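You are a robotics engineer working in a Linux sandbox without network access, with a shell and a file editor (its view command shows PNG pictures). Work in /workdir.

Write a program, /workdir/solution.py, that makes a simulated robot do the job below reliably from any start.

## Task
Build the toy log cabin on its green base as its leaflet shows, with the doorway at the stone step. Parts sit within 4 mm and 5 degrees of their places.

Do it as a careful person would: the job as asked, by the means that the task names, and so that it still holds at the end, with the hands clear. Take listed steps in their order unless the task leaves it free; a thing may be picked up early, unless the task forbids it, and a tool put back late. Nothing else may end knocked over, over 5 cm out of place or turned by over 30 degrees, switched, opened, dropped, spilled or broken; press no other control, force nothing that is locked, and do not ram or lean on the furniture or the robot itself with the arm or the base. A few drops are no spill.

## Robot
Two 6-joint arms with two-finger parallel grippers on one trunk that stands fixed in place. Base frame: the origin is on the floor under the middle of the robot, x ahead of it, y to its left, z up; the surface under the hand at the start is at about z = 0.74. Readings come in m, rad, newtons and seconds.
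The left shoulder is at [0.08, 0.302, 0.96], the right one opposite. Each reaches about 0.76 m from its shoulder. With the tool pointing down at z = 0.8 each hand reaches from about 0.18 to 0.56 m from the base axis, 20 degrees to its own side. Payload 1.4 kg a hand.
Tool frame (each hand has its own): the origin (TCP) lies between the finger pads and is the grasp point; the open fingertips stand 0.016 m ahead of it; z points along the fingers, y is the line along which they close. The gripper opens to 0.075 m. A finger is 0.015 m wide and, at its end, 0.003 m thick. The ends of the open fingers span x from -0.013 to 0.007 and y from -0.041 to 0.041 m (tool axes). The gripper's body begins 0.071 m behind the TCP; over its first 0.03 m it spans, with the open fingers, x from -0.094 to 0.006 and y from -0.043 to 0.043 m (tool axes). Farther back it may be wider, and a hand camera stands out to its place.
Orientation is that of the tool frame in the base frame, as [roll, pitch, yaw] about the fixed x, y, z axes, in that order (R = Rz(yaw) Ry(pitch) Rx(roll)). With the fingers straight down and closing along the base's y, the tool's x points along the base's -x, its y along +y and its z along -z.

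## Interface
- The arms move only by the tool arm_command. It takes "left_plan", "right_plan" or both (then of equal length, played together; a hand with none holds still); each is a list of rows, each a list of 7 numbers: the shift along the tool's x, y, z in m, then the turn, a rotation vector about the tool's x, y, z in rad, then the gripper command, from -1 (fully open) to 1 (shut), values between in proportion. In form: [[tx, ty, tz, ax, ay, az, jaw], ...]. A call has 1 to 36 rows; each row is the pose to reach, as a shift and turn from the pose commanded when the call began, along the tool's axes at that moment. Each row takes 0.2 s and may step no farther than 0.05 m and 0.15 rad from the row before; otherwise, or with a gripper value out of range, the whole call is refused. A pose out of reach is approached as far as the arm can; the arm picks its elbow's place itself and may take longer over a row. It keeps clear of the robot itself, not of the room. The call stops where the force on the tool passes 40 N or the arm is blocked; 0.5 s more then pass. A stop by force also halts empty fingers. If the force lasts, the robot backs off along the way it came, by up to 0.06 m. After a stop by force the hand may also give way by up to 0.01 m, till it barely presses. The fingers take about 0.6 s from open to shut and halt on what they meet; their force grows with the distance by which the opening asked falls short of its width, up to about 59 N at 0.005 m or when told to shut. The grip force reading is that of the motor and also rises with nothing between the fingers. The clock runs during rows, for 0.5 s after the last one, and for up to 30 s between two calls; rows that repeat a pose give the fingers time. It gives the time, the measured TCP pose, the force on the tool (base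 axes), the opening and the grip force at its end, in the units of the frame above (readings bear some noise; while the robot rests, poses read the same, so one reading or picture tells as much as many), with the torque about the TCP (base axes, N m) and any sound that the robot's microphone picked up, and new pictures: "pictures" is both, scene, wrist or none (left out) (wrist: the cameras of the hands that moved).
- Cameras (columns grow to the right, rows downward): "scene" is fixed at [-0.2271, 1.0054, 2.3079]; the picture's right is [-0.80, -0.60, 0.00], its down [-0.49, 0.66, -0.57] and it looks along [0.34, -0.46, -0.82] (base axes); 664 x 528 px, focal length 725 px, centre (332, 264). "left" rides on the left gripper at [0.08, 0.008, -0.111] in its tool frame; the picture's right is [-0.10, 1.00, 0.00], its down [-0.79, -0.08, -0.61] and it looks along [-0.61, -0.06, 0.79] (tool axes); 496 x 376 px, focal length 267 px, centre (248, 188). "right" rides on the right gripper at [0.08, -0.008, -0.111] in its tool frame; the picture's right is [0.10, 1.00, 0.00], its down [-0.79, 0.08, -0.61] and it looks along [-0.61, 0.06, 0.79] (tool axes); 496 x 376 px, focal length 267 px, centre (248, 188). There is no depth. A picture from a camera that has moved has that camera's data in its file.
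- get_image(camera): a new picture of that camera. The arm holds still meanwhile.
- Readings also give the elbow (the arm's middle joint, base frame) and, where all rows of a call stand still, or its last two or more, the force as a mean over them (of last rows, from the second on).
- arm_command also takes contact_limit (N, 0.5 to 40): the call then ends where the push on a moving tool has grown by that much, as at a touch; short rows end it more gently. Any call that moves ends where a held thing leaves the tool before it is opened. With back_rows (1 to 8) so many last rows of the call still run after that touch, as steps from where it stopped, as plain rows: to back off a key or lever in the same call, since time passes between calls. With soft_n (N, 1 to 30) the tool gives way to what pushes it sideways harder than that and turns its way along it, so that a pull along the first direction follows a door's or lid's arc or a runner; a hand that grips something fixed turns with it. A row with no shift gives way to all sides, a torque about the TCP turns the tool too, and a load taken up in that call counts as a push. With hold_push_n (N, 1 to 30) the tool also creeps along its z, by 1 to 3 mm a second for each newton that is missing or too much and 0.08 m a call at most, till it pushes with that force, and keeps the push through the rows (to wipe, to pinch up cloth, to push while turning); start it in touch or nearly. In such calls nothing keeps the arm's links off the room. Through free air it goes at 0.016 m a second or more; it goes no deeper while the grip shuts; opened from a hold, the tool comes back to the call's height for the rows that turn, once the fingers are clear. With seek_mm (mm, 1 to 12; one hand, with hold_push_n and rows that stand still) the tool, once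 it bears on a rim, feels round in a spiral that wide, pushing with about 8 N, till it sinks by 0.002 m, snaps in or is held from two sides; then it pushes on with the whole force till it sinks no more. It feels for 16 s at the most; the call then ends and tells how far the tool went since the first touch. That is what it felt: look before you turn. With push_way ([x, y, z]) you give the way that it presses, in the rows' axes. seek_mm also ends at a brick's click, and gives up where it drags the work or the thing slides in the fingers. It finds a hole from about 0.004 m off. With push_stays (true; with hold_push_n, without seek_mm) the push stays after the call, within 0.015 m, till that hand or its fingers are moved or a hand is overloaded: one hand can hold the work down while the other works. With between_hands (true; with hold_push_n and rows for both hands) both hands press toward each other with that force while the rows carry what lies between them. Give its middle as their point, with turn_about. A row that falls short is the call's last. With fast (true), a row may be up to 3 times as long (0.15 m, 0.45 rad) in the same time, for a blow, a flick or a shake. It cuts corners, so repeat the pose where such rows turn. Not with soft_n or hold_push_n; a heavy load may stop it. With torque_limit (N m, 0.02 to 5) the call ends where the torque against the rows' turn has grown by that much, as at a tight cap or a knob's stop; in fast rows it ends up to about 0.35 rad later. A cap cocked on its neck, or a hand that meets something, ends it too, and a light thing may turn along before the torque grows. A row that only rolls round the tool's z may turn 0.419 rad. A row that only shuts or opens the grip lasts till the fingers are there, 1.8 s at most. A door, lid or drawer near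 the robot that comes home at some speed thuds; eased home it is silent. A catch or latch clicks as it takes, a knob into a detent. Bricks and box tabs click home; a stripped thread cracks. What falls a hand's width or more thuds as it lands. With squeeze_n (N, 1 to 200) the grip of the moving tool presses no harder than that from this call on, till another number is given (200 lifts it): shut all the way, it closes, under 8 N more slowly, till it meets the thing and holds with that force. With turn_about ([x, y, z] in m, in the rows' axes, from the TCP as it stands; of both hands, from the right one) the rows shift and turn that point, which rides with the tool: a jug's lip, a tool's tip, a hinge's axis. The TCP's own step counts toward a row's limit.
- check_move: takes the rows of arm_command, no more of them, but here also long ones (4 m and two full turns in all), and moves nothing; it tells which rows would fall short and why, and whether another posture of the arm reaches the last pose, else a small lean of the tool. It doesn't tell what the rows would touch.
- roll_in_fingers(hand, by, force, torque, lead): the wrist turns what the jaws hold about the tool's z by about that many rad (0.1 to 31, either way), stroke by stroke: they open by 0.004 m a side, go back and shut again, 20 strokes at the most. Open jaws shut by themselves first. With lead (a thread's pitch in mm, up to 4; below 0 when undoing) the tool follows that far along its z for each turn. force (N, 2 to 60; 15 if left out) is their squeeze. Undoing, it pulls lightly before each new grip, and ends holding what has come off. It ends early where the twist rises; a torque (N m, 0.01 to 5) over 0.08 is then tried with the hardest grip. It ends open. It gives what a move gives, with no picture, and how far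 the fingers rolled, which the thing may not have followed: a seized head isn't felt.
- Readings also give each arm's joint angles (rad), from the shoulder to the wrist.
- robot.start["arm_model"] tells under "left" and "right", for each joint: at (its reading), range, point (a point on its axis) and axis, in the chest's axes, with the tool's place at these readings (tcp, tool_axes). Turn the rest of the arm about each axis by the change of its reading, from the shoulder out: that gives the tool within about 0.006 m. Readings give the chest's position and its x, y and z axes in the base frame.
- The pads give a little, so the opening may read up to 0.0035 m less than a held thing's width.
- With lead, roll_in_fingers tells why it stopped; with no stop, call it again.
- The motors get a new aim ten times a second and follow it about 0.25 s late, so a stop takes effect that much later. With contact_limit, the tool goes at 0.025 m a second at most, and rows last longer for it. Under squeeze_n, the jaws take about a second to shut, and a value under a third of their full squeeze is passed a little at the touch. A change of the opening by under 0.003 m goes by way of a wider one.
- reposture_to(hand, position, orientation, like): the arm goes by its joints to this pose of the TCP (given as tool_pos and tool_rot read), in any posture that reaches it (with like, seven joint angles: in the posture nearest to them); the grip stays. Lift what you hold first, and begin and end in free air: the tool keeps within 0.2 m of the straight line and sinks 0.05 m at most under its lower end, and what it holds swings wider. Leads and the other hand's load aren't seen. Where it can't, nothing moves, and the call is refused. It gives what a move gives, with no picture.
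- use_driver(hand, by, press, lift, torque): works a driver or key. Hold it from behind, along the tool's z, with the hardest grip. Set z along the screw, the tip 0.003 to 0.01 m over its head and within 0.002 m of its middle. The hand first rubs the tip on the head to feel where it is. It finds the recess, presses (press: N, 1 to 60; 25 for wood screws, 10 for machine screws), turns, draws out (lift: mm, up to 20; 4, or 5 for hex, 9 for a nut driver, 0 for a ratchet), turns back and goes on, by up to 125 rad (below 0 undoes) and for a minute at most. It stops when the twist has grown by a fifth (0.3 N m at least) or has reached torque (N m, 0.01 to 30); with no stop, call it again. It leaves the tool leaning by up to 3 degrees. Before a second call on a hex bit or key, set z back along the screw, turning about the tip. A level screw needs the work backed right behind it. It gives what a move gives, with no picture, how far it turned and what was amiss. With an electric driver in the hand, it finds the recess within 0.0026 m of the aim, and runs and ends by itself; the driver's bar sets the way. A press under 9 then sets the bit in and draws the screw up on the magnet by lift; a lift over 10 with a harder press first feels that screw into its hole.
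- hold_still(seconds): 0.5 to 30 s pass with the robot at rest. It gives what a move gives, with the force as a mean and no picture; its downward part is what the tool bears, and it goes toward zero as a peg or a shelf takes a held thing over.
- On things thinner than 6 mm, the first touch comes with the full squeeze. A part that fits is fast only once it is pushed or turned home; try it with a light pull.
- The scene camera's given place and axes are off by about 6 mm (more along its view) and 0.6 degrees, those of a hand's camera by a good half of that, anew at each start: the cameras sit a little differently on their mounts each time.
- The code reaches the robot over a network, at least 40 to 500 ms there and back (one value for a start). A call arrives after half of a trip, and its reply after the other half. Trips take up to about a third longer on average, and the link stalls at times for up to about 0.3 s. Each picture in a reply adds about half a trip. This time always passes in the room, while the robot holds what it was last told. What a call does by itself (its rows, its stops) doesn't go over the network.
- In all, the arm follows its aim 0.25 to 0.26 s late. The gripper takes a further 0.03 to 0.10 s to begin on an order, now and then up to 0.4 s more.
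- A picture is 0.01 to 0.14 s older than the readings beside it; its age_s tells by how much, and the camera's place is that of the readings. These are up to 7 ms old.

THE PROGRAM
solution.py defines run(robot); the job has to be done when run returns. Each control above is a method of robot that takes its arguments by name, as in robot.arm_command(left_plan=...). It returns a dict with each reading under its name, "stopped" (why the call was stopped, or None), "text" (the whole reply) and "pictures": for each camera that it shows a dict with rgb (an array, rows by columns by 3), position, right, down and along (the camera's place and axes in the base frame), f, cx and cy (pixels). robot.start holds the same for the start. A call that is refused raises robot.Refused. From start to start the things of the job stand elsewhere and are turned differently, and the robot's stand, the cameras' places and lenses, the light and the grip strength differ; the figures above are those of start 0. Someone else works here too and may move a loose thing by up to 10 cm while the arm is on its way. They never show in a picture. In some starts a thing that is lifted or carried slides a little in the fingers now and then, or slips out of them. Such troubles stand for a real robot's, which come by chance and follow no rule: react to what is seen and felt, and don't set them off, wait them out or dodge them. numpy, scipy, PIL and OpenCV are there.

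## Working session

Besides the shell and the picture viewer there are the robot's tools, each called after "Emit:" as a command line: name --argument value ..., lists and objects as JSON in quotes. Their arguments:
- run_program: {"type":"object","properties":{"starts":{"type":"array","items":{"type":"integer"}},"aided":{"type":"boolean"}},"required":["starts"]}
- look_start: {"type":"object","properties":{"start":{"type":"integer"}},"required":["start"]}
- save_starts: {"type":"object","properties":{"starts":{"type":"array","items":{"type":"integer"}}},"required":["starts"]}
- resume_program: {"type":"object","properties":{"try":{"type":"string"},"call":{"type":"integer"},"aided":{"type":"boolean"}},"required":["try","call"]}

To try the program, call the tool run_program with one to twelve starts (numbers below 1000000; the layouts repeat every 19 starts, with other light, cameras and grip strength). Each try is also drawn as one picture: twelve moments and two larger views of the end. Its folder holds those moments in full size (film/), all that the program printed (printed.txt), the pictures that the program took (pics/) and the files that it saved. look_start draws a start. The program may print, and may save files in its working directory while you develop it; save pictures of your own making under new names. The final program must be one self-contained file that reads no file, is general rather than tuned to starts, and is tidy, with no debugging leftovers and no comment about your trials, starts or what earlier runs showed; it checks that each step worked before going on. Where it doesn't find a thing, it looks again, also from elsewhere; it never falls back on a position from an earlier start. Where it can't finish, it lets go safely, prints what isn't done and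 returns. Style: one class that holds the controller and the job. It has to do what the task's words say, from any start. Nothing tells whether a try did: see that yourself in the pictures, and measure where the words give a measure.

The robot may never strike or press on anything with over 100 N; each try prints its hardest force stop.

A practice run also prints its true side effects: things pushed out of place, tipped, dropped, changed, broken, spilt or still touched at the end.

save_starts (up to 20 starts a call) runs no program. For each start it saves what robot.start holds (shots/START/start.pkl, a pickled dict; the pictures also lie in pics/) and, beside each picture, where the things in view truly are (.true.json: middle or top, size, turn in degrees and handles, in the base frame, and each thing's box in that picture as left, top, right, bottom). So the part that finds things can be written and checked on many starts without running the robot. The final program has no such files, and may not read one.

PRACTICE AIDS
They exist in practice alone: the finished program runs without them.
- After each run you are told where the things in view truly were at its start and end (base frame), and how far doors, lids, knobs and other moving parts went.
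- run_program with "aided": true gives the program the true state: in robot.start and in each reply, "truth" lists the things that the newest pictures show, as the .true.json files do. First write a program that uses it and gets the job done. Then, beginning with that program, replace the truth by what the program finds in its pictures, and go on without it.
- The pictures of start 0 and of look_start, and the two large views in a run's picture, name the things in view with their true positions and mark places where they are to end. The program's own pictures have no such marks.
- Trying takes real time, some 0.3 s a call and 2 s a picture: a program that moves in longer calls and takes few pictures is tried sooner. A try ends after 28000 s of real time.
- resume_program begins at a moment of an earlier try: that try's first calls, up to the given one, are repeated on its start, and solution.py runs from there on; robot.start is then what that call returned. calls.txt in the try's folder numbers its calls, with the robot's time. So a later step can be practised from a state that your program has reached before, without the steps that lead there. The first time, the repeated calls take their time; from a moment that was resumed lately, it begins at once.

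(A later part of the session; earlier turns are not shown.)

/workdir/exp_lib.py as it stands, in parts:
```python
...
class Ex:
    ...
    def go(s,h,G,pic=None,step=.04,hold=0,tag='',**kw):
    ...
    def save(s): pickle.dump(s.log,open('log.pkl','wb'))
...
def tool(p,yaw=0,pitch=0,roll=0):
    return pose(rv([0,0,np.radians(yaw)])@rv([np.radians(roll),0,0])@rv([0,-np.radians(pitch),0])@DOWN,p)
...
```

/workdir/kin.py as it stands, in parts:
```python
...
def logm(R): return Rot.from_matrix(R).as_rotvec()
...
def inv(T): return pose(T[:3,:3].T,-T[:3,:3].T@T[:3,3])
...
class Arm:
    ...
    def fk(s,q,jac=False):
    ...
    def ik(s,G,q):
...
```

```bash
cd /workdir; ls runs/003_start10 runs/003_start10/pics; head -c 1500 runs/003_start10/printed.txt; echo; grep -a -n "dict_keys\|fall\|short of" runs/003_start10/printed.txt | cut -c1-900; head -5 runs/003_start10/calls.txt
cat > mont.py <<'EOF'
import sys,cv2,numpy as np
def mont(ims,cols,out,scale=1):
    ims=[cv2.imread(i) if isinstance(i,str) else i for i in ims]
    h=max(i.shape[0] for i in ims);w=max(i.shape[1] for i in ims)
    ims=[cv2.copyMakeBorder(i,0,h-i.shape[0],0,w-i.shape[1],cv2.BORDER_CONSTANT) for i in ims]
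    while len(ims)%cols: ims.append(ims[0]*0)
    m=np.vstack([np.hstack(ims[k:k+cols]) for k in range(0,len(ims),cols)])
    if scale!=1: m=cv2.resize(m,None,fx=scale,fy=scale,interpolation=cv2.INTER_CUBIC if scale>1 else cv2.INTER_AREA)
    cv2.imwrite(out,m)
if __name__=='__main__': mont(sys.argv[4:],int(sys.argv[2]),sys.argv[1],float(sys.argv[3]))
EOF
```

```text
runs/003_start10:
calls.txt
film
film.png
log.pkl
pics
printed.txt
solution.py

runs/003_start10/pics:
000_left.json
000_left.png
000_right.json
000_right.png
000_scene.json
000_scene.png
004_left.json
004_left.png
006_left.json
006_left.png
007_left.json
007_left.png
008_left.json
008_left.png
009_left.json
009_left.png
011_left.json
011_left.png
013_left.json
013_left.png
015_left.json
015_left.png
016_left.json
016_left.png
018_left.json
018_left.png
020_left.json
020_left.png
022_left.json
022_left.png
023_left.json
023_left.png
026_right.json
026_right.png
027_right.json
027_right.png
029_right.json
029_right.png
030_right.json
030_right.png
032_right.json
032_right.png
033_right.json
033_right.png
/workdir/runs/003_start10 ['.link', 'solution.py', 'printed.txt', 'pics'] True
up left t 1.1 err mm [ 9.2  3.6 -0.2] deg [ 0.36 -3.21 -0.6 ] F [-6.6, 1.9, -4.2] w 0.075 None
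clock: 1.1
left_tool_pos: [0.3592, 0.3036, 0.9998]
left_tool_rot: [3.135, 0.056, 3.131]
left_contact_force: [-6.6, 1.9, -4.2]
left_moment: [0.02, -0.16, -0.09]
left_width: 0.075
left_grasp_force: 0.1
left_joint angles: [-0.007, 0.225, 0.0, 1.487, 1.374, 1.576, -0.017]
left_elbow: [0.1396, 0.298, 1.2181]
right_tool_pos: [0.2713, -0.0404, 0.9611]
right_tool_rot: [3.14, 0.017, -3.12]
right_contact_force: [-0.2, -0.2, 0.2]
right_moment: [0.02, -0.03, -0.01]
right_width: 0.0749
right_grasp_force: 0.0
right_joint angles: [0.801, 0.346, 0.0, 1.491, 1.292, 1.583, 0.78]
right_elbow: [0.134, -0.2227, 1.209]
left joints allow a turn about the tool's z of: [2.094, -2.094]
chest position: [-0.0, 0.0002, 0.9601]
chest axes: [[1.0, 0.0, 0.0], [0.0, 1.0, 0.0], [0.0, 0.0, 1.0]]
dict_keys(['stopped', 'text', 'clock', 'left_tool_pos', 'left_tool_rot', 'left_contact_force', 'left_moment', 'left_width', 'left_grasp_force', 'left_joint angles', 'left_elbow', 'right_tool_pos', 'right_tool_rot', 'right_contact_force', 'right_moment', 'right_width', 'right_grasp_force', 'right_joint angles', 'right_elbow', "left joints allow a turn about the tool's z of", 'chest position', 'chest axes', 'truth', 'pictures'])
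{'stopped': None, 'text': 'left hand would fall short: row 1 (row 1: joint 4 at its end (1 is at the shoulder); short by 0.
23:dict_keys(['stopped', 'text', 'clock', 'left_tool_pos', 'left_tool_rot', 'left_contact_force', 'left_moment', 'left_width', 'left_grasp_force', 'left_joint angles', 'left_elbow', 'right_tool_pos', 'right_tool_rot', 'right_contact_force', 'right_moment', 'right_width', 'right_grasp_force', 'right_joint angles', 'right_elbow', "left joints allow a turn about the tool's z of", 'chest position', 'chest axes', 'truth', 'pictures'])
24:{'stopped': None, 'text': 'left hand would fall short: row 1 (row 1: joint 4 at its end (1 is at the shoulder); short by 0.436 m and 0.0 rad; no clear posture reaches the last pose from here)', 'left hand would fall short': 'row 1 (row 1: joint 4 at its end (1 is at the shoulder); short by 0.436 m and 0.0 rad; no clear posture reaches the last pose from here)', 'truth': [{'name': 'cabin base', 'centre': [0.353, 0.113, 0.756], 'size': [0.22, 0.19, 0.032], 'yaw': -91.0, 'tilt': 0, 'foot_top_z': [0.74, 0.772]}, {'name': 'short log', 'centre': [0.214, 0.55, 0.75], 'size': [0.054, 0.021, 0.019], 'yaw': -84.0, 'tilt': 0, 'foot_top_z': [0.74, 0.759]}, {'name': 'short log', 'centre': [0.358, 0.501, 0.75], 'size': [0.054, 0.021, 0.019], 'yaw': -91.0, 'tilt': 0, 'foot_top_z': [0.74, 0.759]}, {'name': 'long log', 'centre': [0.229, 0.323, 0.75], 'size': [0.164, 0.021, 0.019], 'yaw': -80.0, 'tilt'
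1 1.1 s arm_command
2 1.5 s check_move
3 3.7 s arm_command
4 6.0 s arm_command
5 7.9 s arm_command
```

```bash
cd /workdir; P=runs/003_start10/pics; python3 - <<'EOF'
from mont import *
import glob
P='runs/003_start10/pics/'
ims=[cv2.rotate(cv2.imread(P+f'{k:03d}_left.png')[:260],cv2.ROTATE_180) for k in (4,6,7,11,9,8)]
mont(ims,2,'v/a.png',2)
EOF
python3 mont.py v/b.png 3 1.3 $P/0{13,15,16,18,20,22}_left.png;  python3 mont.py v/c.png 3 1.3 $P/0{26,27,29,30,32,33}_right.png
```

```text
(no output)
```

View /workdir/v/a.png

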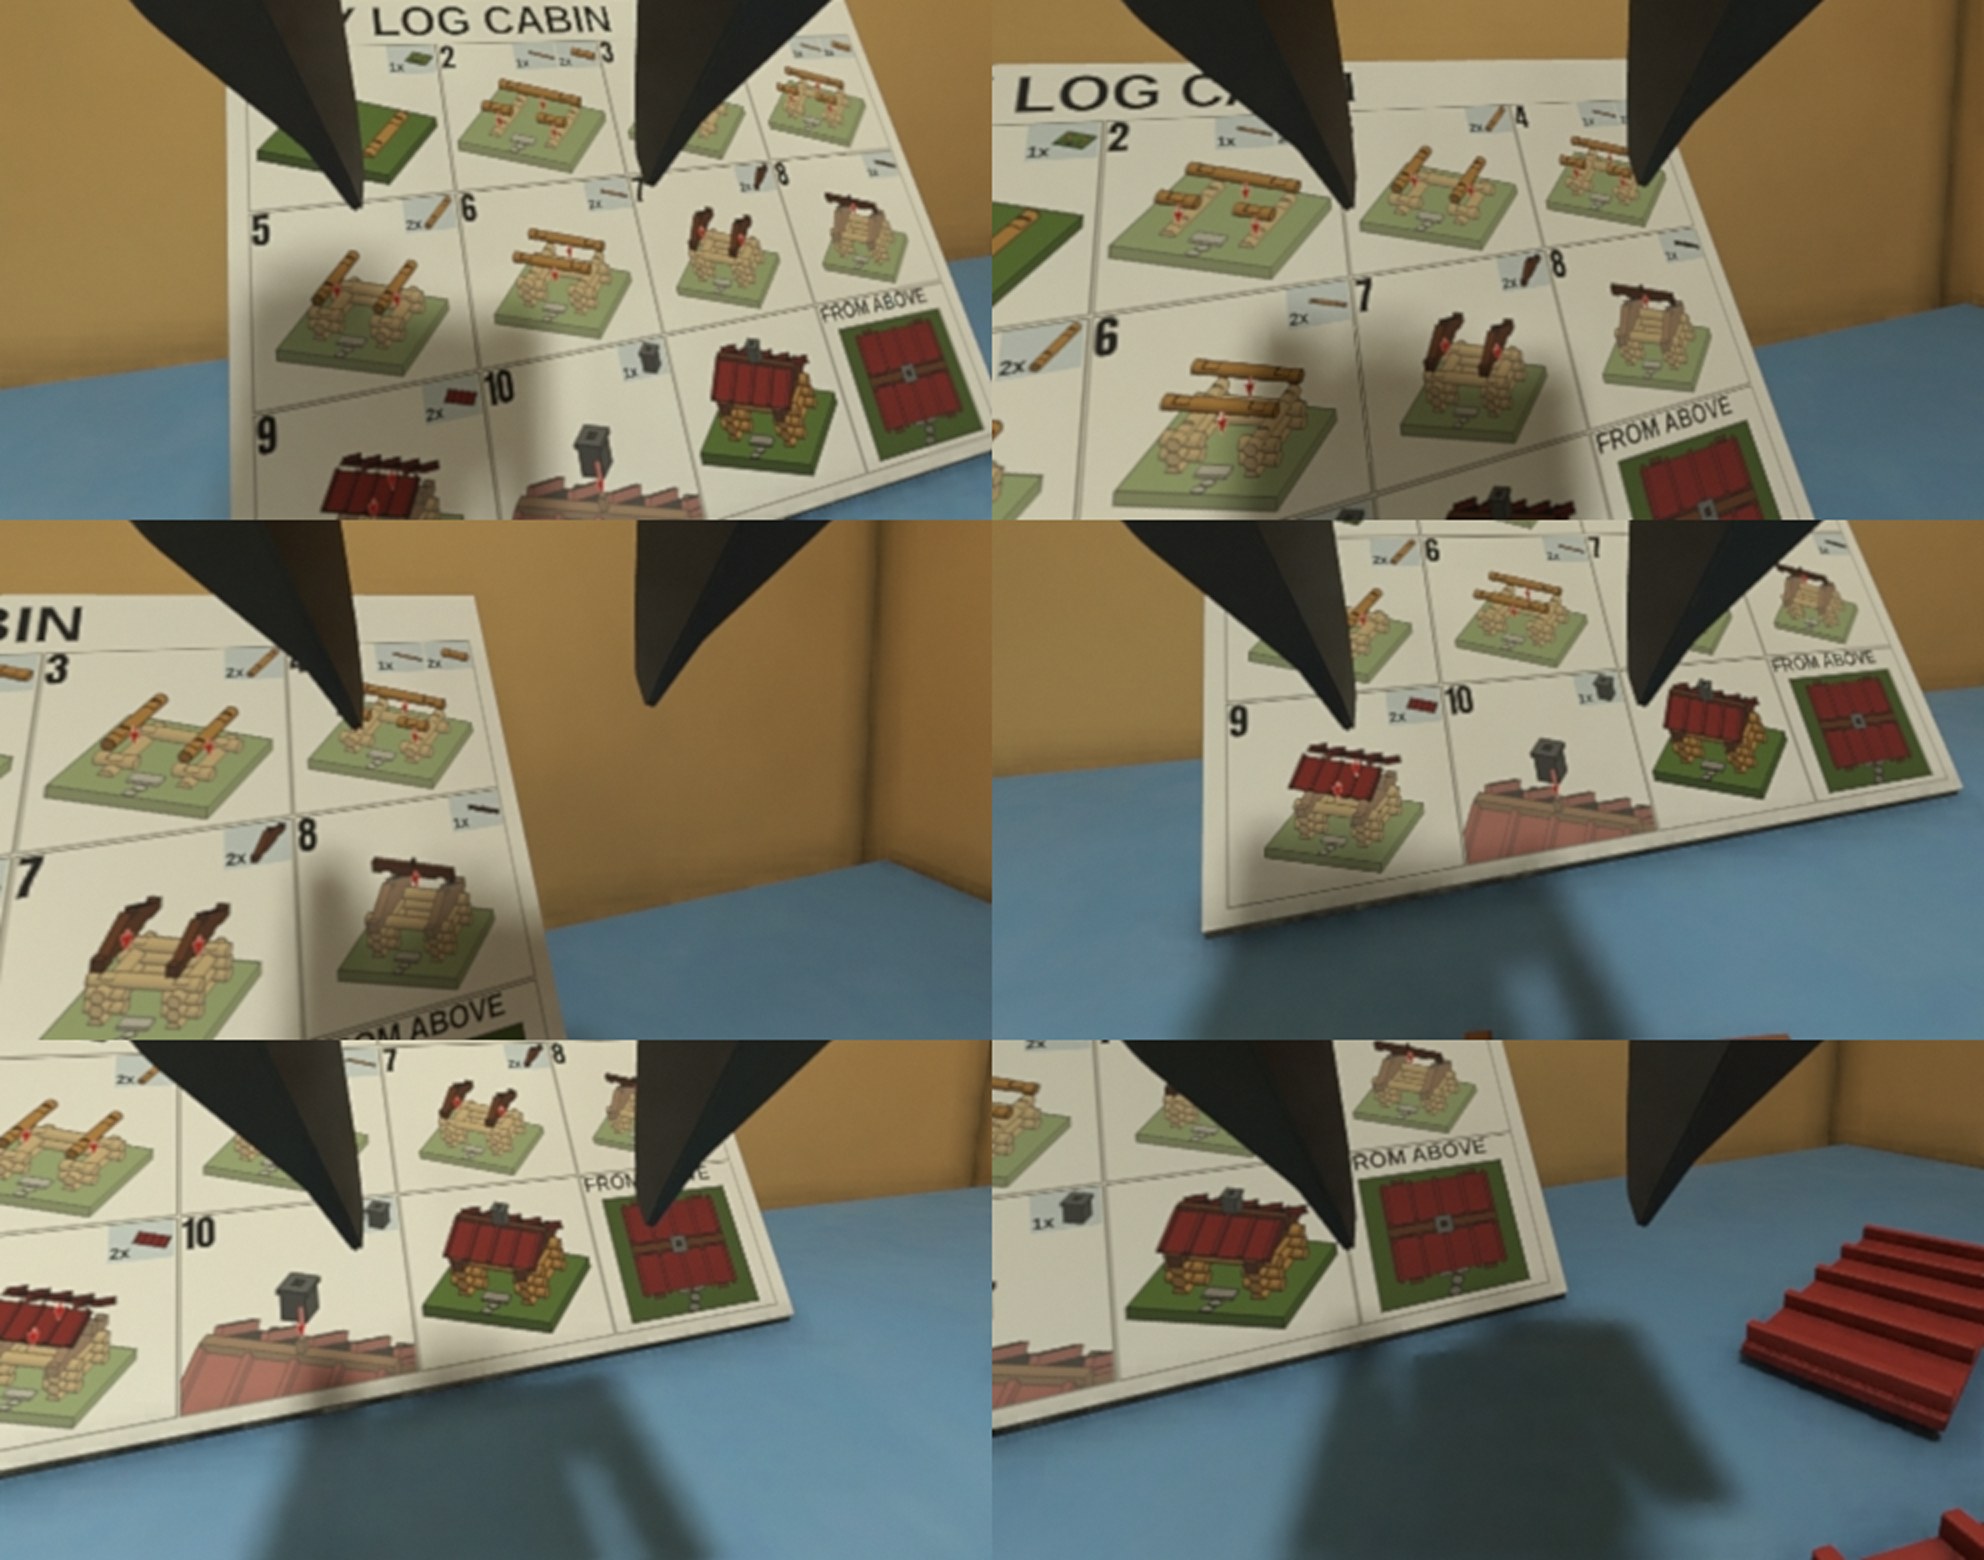

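View /workdir/v/b.png

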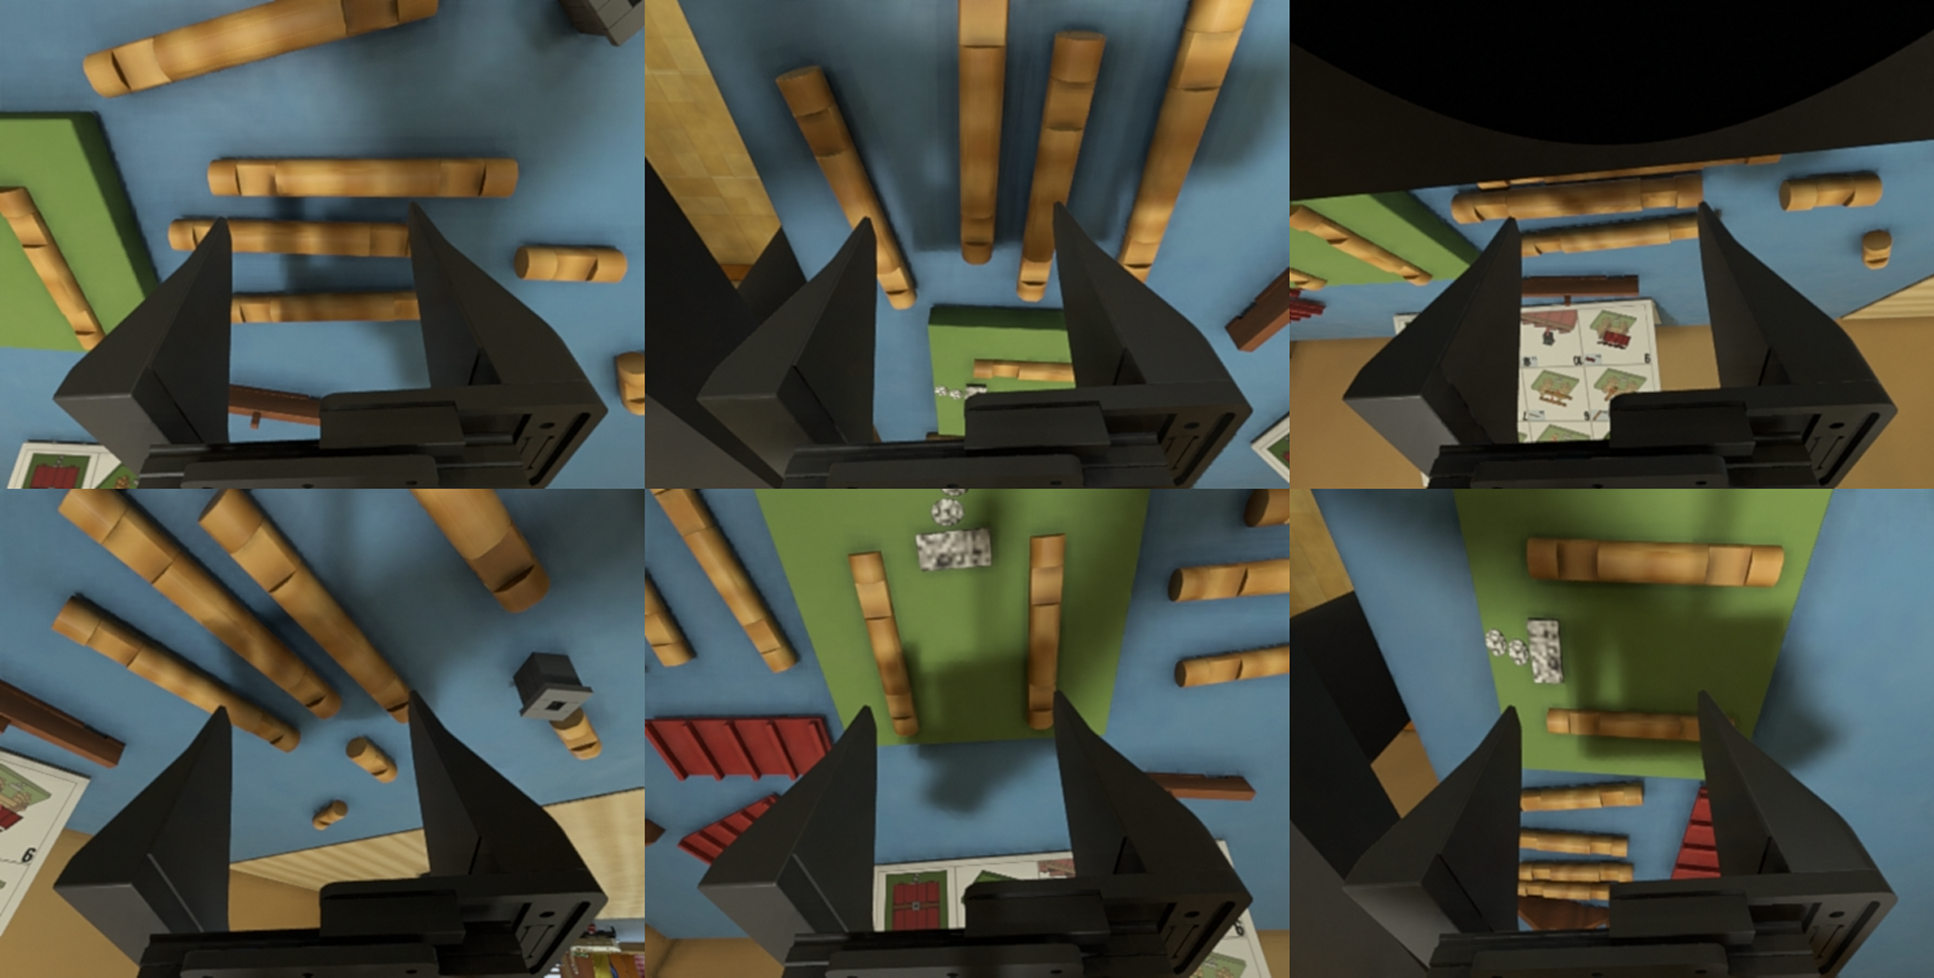

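View /workdir/v/c.png

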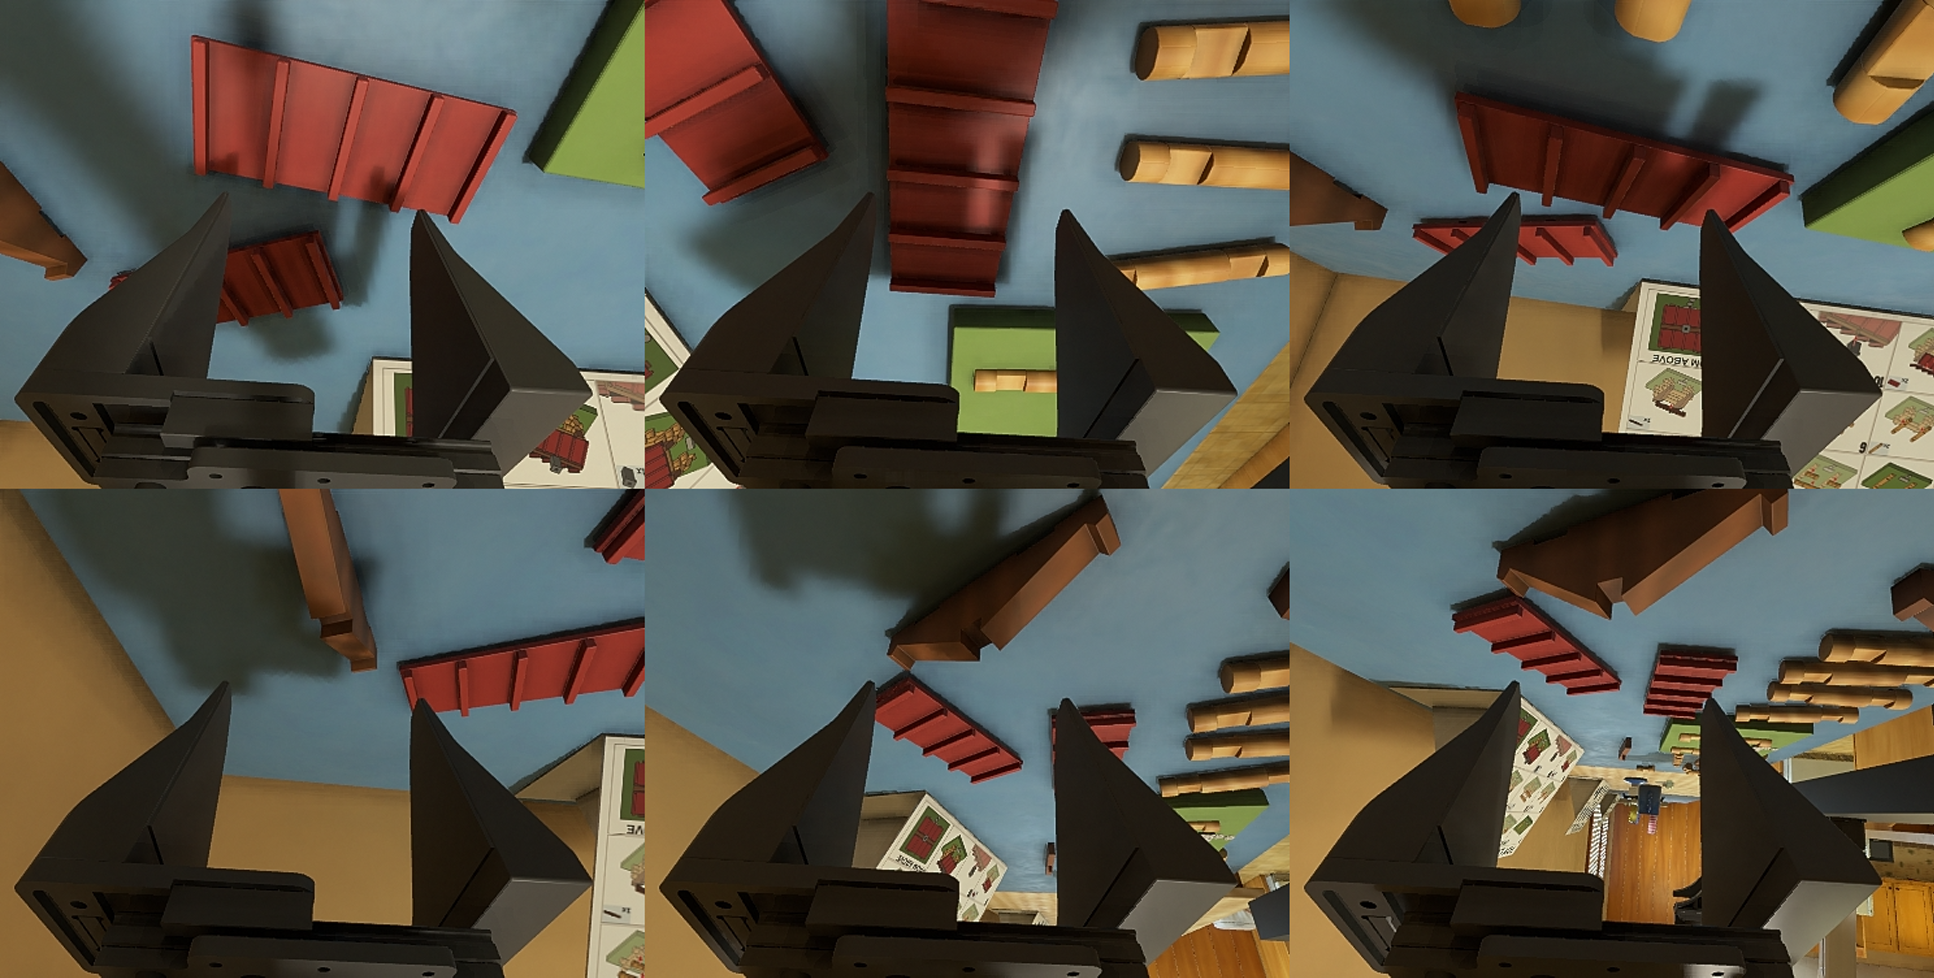

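```bash
cd /workdir; python3 - <<'EOF'
from mont import *
P='runs/003_start10/pics/'
def crop(f,x0,y0,w,h,s):
    im=cv2.imread(P+f)[y0:y0+h,x0:x0+w]
    im=np.clip((im/255.)**.75*255,0,255).astype(np.uint8)
    return cv2.resize(cv2.rotate(im,cv2.ROTATE_180),None,fx=s,fy=s,interpolation=cv2.INTER_CUBIC)
mont([crop('027_right.png',356,0,140,160,5),crop('033_right.png',140,0,260,120,4),crop('032_right.png',170,0,210,150,4),crop('018_left.png',340,20,140,180,4)],2,'v/a.png')
EOF
```

```text
(no output)
```

View /workdir/v/a.png

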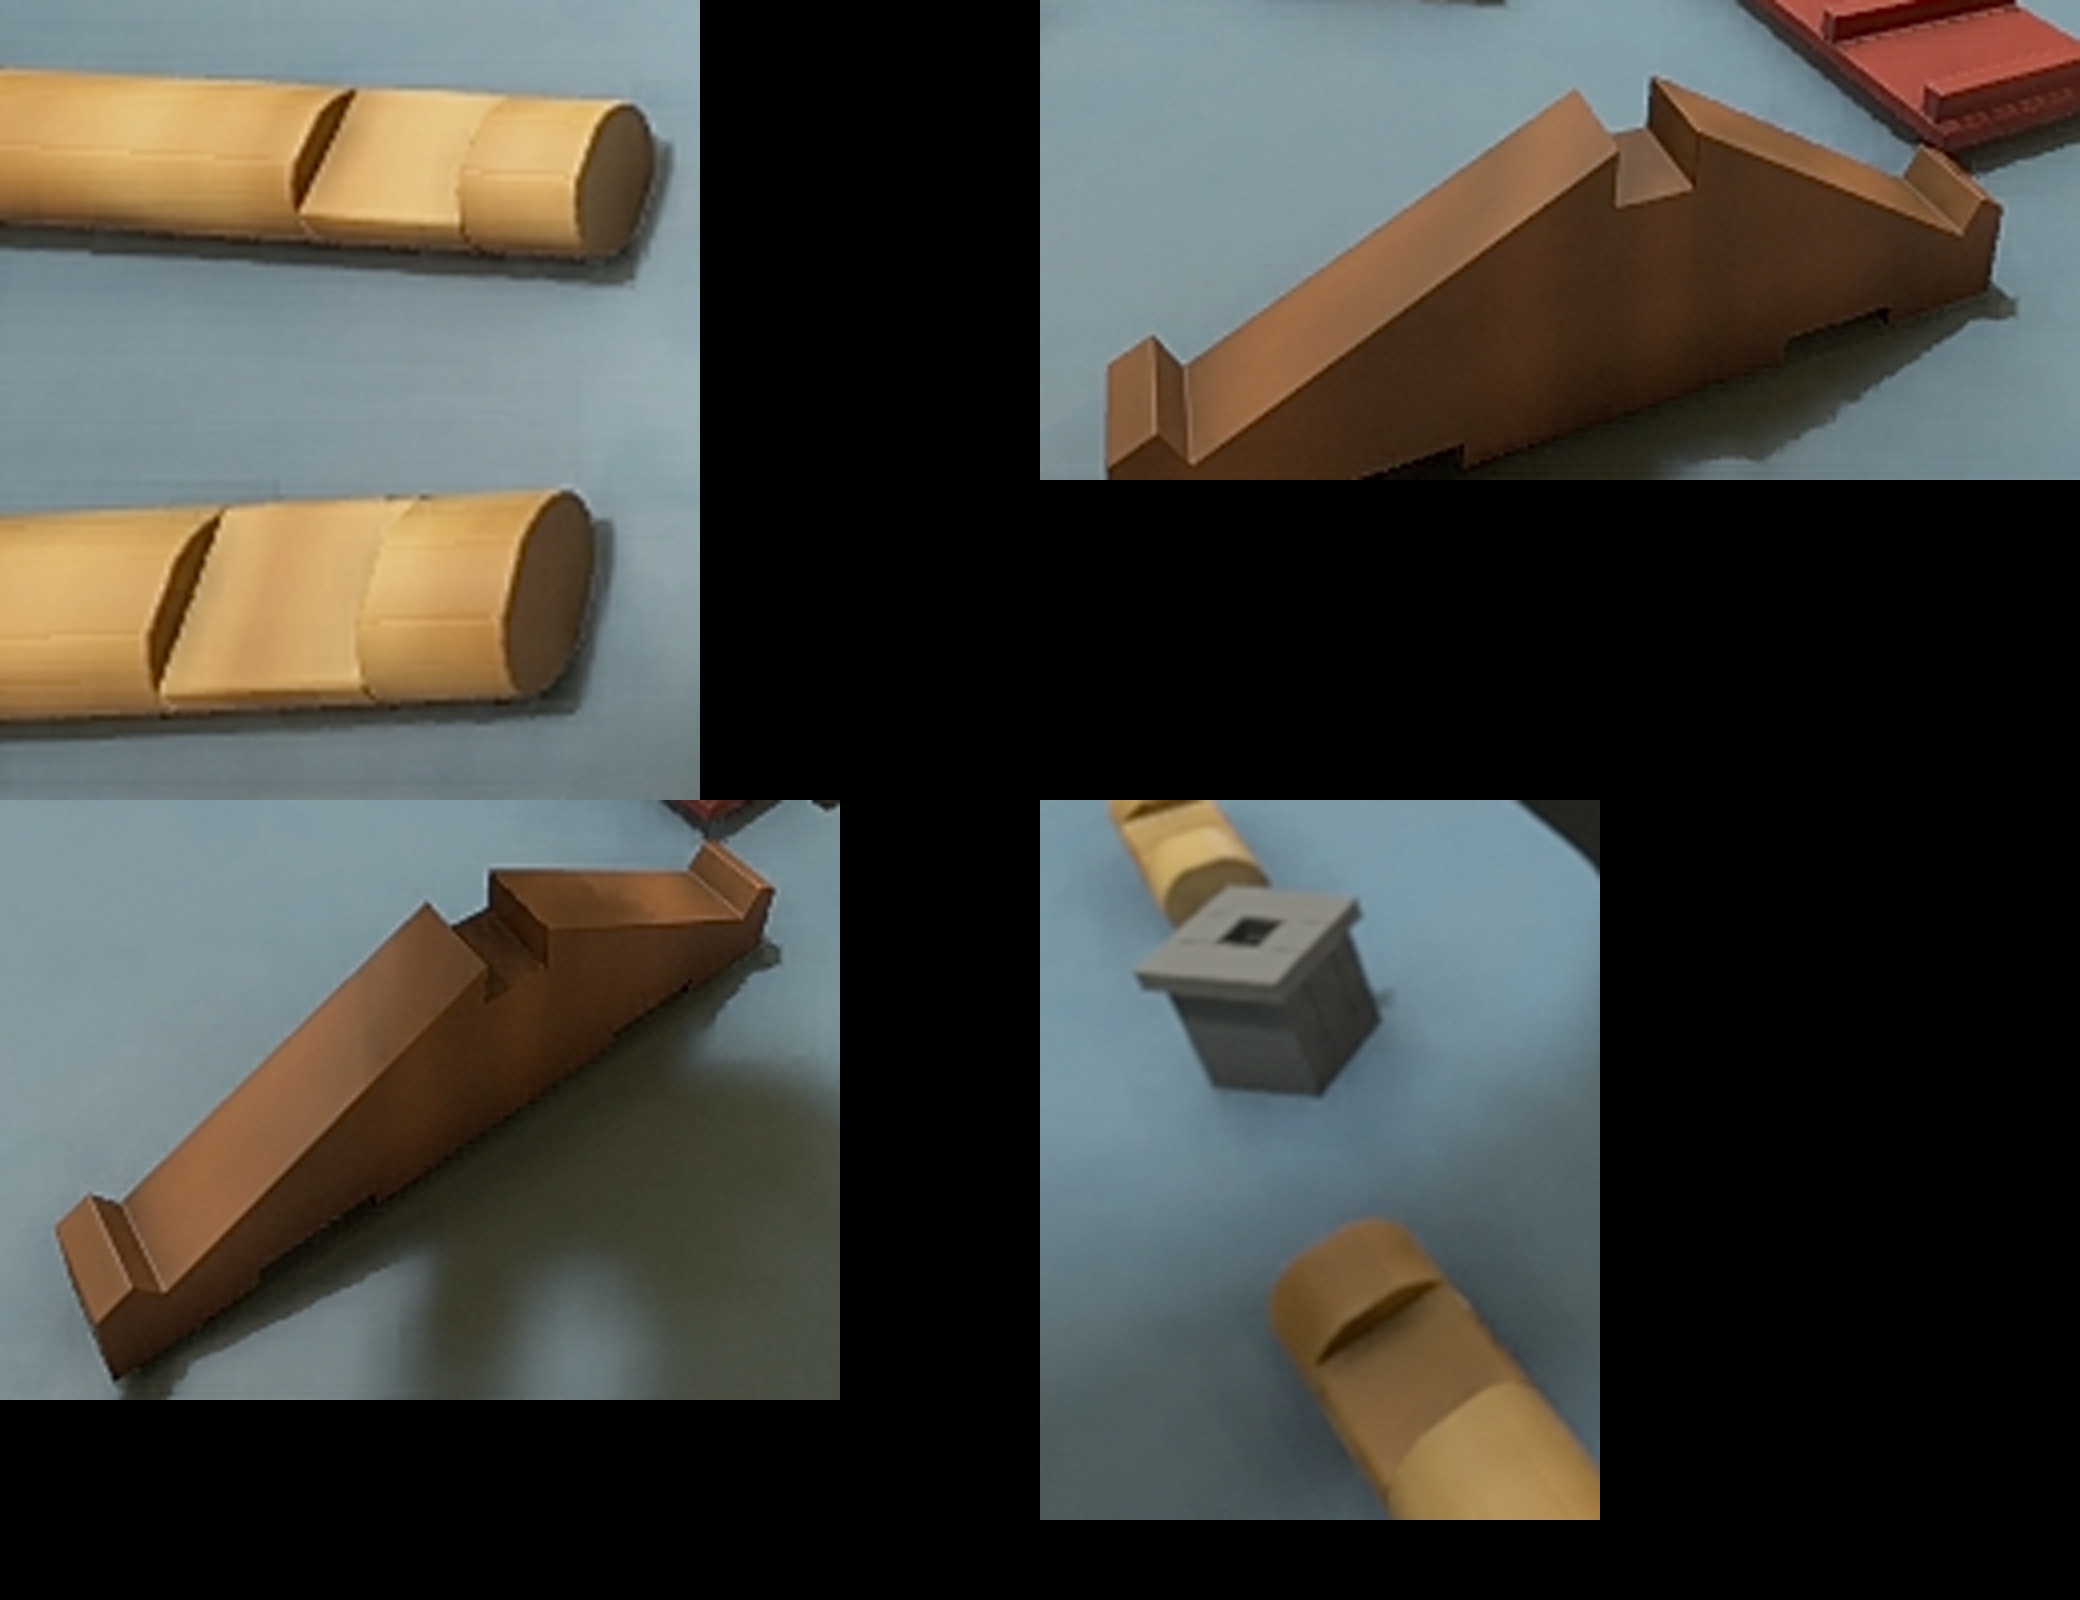

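```bash
cd /workdir; cat >> exp_lib.py <<'EOF'
def goq(e,h,qs,tag='',quiet=True,**kw):
    rows=[]
    for q in qs:
        D=inv(e.cmd[h])@e.arm[h].fk(q)
        rows.append([*map(float,D[:3,3]),*map(float,logm(D[:3,:3])),e.jaw[h]])
    e.last=r=e.r.arm_command(**{h+'_plan':rows},**kw)
    e.cmd[h]=e.arm[h].fk(qs[-1])
    e.log.append(dict(tag=tag,hand=h,cmd=e.cmd[h],qc=np.array(qs[-1]),reply=dict(r)))
    return r
EOF
cat > e2.py <<'EOF'
def run(robot):
    e=Ex(robot)
    e.go('right',tool([.3,-.35,1.0]),tag='park')
    h='left'; a=e.arm[h]
    for G in [tool([.42,.15,.90],-20,5),tool([.55,.1,.92],-20,25)]:
        q0,_,_=a.ik(G,e.q(h))
        e.go(h,G)
        sc=np.array([.5,.5,-.5,1,1,1])
        offs=[.06,.12]+[.12+.005*k for k in range(1,7)]+[.15]*2+[.15-.015*k for k in range(1,11)]+[-.003*k for k in range(1,8)]+[-.06,-.12,-.06,0]
        for o in offs:
            r=goq(e,h,[q0+sc*o],tag='step')
            print('%.3f'%o,((e.q(h)-q0)/sc).round(3),((e.q(h)-q0-sc*o)*1000).round(),r['left_contact_force'],r['left_moment'],r['stopped'])
        for trial in range(3):
            goq(e,h,[q0+sc*.06*(-1)**trial,q0+sc*.1*(-1)**trial]*1)
            seq=[q0+sc*A*(-1)**(k+trial) for k,A in enumerate(np.linspace(.05,.0,12)) for _ in range(1+trial//2)]
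            goq(e,h,seq,tag='dither',fast=True); print('dither',((e.q(h)-q0)*1000).round())
        e.last=robot.hold_still(seconds=5); print('hold',((e.q(h)-q0)*1000).round())
    e.save()
EOF
cat kin.py exp_lib.py e2.py > solution.py
```

```text
(no output)
```

Emit:
run_program --starts '[10]'

```text
start 10: the program ran to its end; ended at 119 s after 79 calls; force stops 0; side effects: none; picture: runs/004_start10/film.png
truly, at the start (base frame, m): cabin base middle [0.353, 0.113, 0.756], turned -91.0 degrees; short log middle [0.214, 0.55, 0.75], turned -84.0 degrees; short log middle [0.358, 0.501, 0.75], turned -91.0 degrees; long log middle [0.229, 0.323, 0.75], turned -80.0 degrees; medium log middle [0.302, -0.042, 0.75], turned 9.0 degrees; medium log middle [0.289, -0.113, 0.75], turned -2.0 degrees; short log middle [0.321, 0.59, 0.75], turned 157.0 degrees; short log middle [0.471, 0.587, 0.75], turned -155.0 degrees; long log middle [0.3, 0.372, 0.75], turned -91.0 degrees; medium log middle [0.296, -0.169, 0.75], turned 4.0 degrees; medium log middle [0.283, -0.212, 0.75], turned -1.0 degrees; long log middle [0.34, 0.336, 0.75], turned -91.0 degrees; long log middle [0.4, 0.355, 0.75], turned -86.0 degrees; gable middle [0.266, -0.264, 0.765], turned -103.0 degrees; roof panel middle [0.447, -0.106, 0.749], turned -94.0 degrees; gable middle [0.502, -0.317, 0.765], turned -68.0 degrees
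truly, at the end (base frame, m): cabin base middle [0.353, 0.113, 0.756], turned -91.0 degrees; short log middle [0.214, 0.55, 0.75], turned -84.0 degrees; short log middle [0.358, 0.501, 0.75], turned -91.0 degrees; long log middle [0.229, 0.323, 0.75], turned -80.0 degrees; medium log middle [0.302, -0.042, 0.75], turned 9.0 degrees; medium log middle [0.289, -0.113, 0.75], turned -2.0 degrees; short log middle [0.321, 0.59, 0.75], turned 157.0 degrees; short log middle [0.471, 0.587, 0.75], turned -155.0 degrees; long log middle [0.3, 0.372, 0.75], turned -91.0 degrees; medium log middle [0.296, -0.169, 0.75], turned 4.0 degrees; medium log middle [0.283, -0.212, 0.75], turned -1.0 degrees; long log middle [0.34, 0.336, 0.75], turned -91.0 degrees; long log middle [0.4, 0.355, 0.75], turned -86.0 degrees; gable middle [0.266, -0.264, 0.765], turned -103.0 degrees; roof panel middle [0.447, -0.106, 0.749], turned -94.0 degrees; gable middle [0.502, -0.317, 0.765], turned -68.0 degrees
0.127 0.099 0.119 0.132 0.131 0.134] [  3. -11.   1.  12.  11.  14.] [-6.1, 2.6, -0.7] [0.01, 0.06, 0.09] None
0.105 [0.119 0.099 0.119 0.132 0.122 0.12 ] [ 7. -3. -7. 27. 17. 15.] [-0.1, -0.7, 1.8] [0.15, 0.1, 0.09] None
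0.090 [0.105 0.097 0.111 0.107 0.108 0.104] [  7.   3. -10.  17.  18.  14.] [5.9, -5.4, 4.4] [0.12, 0.1, 0.12] None
0.075 [0.089 0.097 0.115 0.107 0.094 0.09 ] [  7.  11. -20.  32.  19.  15.] [-0.8, -1.9, -0.4] [0.13, 0.09, 0.13] None
0.060 [0.075 0.097 0.111 0.097 0.079 0.073] [  7.  18. -25.  37.  19.  13.] [3.5, -2.4, 2.7] [0.14, 0.1, 0.1] None
0.045 [0.063 0.097 0.083 0.078 0.068 0.062] [  9.  26. -19.  33.  23.  17.] [7.3, -5.2, 1.0] [0.14, 0.16, 0.12] None
0.030 [0.043 0.093 0.083 0.065 0.047 0.047] [  6.  31. -26.  35.  17.  17.] [8.3, -4.4, 3.1] [0.09, 0.16, 0.14] None
0.015 [0.033 0.089 0.053 0.041 0.032 0.029] [  9.  37. -19.  26.  17.  14.] [15.7, -8.1, 2.4] [0.11, 0.09, 0.12] None
0.000 [0.015 0.079 0.011 0.02  0.018 0.012] [ 7. 39. -5. 20. 18. 12.] [15.4, -8.1, 2.9] [0.14, 0.11, 0.11] None
-0.003 [0.011 0.075 0.007 0.015 0.012 0.008] [ 7. 39. -5. 18. 15. 11.] [16.3, -8.0, 2.8] [0.14, 0.13, 0.09] None
-0.006 [0.007 0.075 0.011 0.015 0.012 0.007] [ 6. 40. -8. 21. 18. 13.] [8.7, -4.3, -0.4] [0.1, 0.07, 0.14] None
-0.009 [ 0.007  0.075  0.011  0.015  0.009 -0.   ] [  8.  42. -10.  24.  18.   9.] [11.9, -7.2, 1.1] [0.13, 0.09, 0.09] None
-0.012 [ 0.001  0.065 -0.001  0.006  0.002 -0.   ] [ 6. 38. -5. 18. 14. 12.] [14.5, -7.0, 1.4] [0.15, 0.08, 0.15] None
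-0.015 [ 0.001  0.065 -0.001  0.006  0.002 -0.   ] [ 8. 40. -7. 21. 17. 15.] [8.0, -5.3, 0.0] [0.1, 0.06, 0.1] None
-0.018 [-0.003  0.061 -0.001  0.006 -0.003 -0.007] [ 7. 39. -8. 24. 15. 11.] [13.3, -5.8, 1.5] [0.14, 0.09, 0.12] None
-0.021 [-0.003  0.061 -0.003  0.006 -0.003 -0.007] [ 9. 41. -9. 27. 18. 14.] [12.6, -6.9, 2.2] [0.13, 0.12, 0.11] None
-0.060 [-0.051  0.023 -0.031 -0.031 -0.035 -0.046] [  4.  41. -14.  29.  25.  14.] [15.3, -6.2, 2.3] [0.09, 0.13, 0.14] None
-0.120 [-0.115 -0.033 -0.077 -0.081 -0.096 -0.1  ] [  2.  43. -21.  39.  24.  20.] [16.6, -6.3, 3.3] [0.08, 0.18, 0.08] None
-0.060 [-0.075 -0.033 -0.087 -0.093 -0.084 -0.081] [ -8.  13.  14. -33. -24. -21.] [1.9, -0.8, -1.3] [-0.11, -0.11, -0.11] None
0.000 [-0.007 -0.029 -0.031 -0.031 -0.022 -0.018] [ -4. -15.  16. -31. -22. -18.] [-10.1, 5.4, -4.0] [-0.11, -0.11, -0.1] None
dither [ 0. 14.  2. 13.  9.  5.]
dither [  0. -15.  11. -11.  -7.  -6.]
dither [-2.  9.  6.  3.  2. -4.]
hold [-2.  7.  6.  3.  2. -4.]
```

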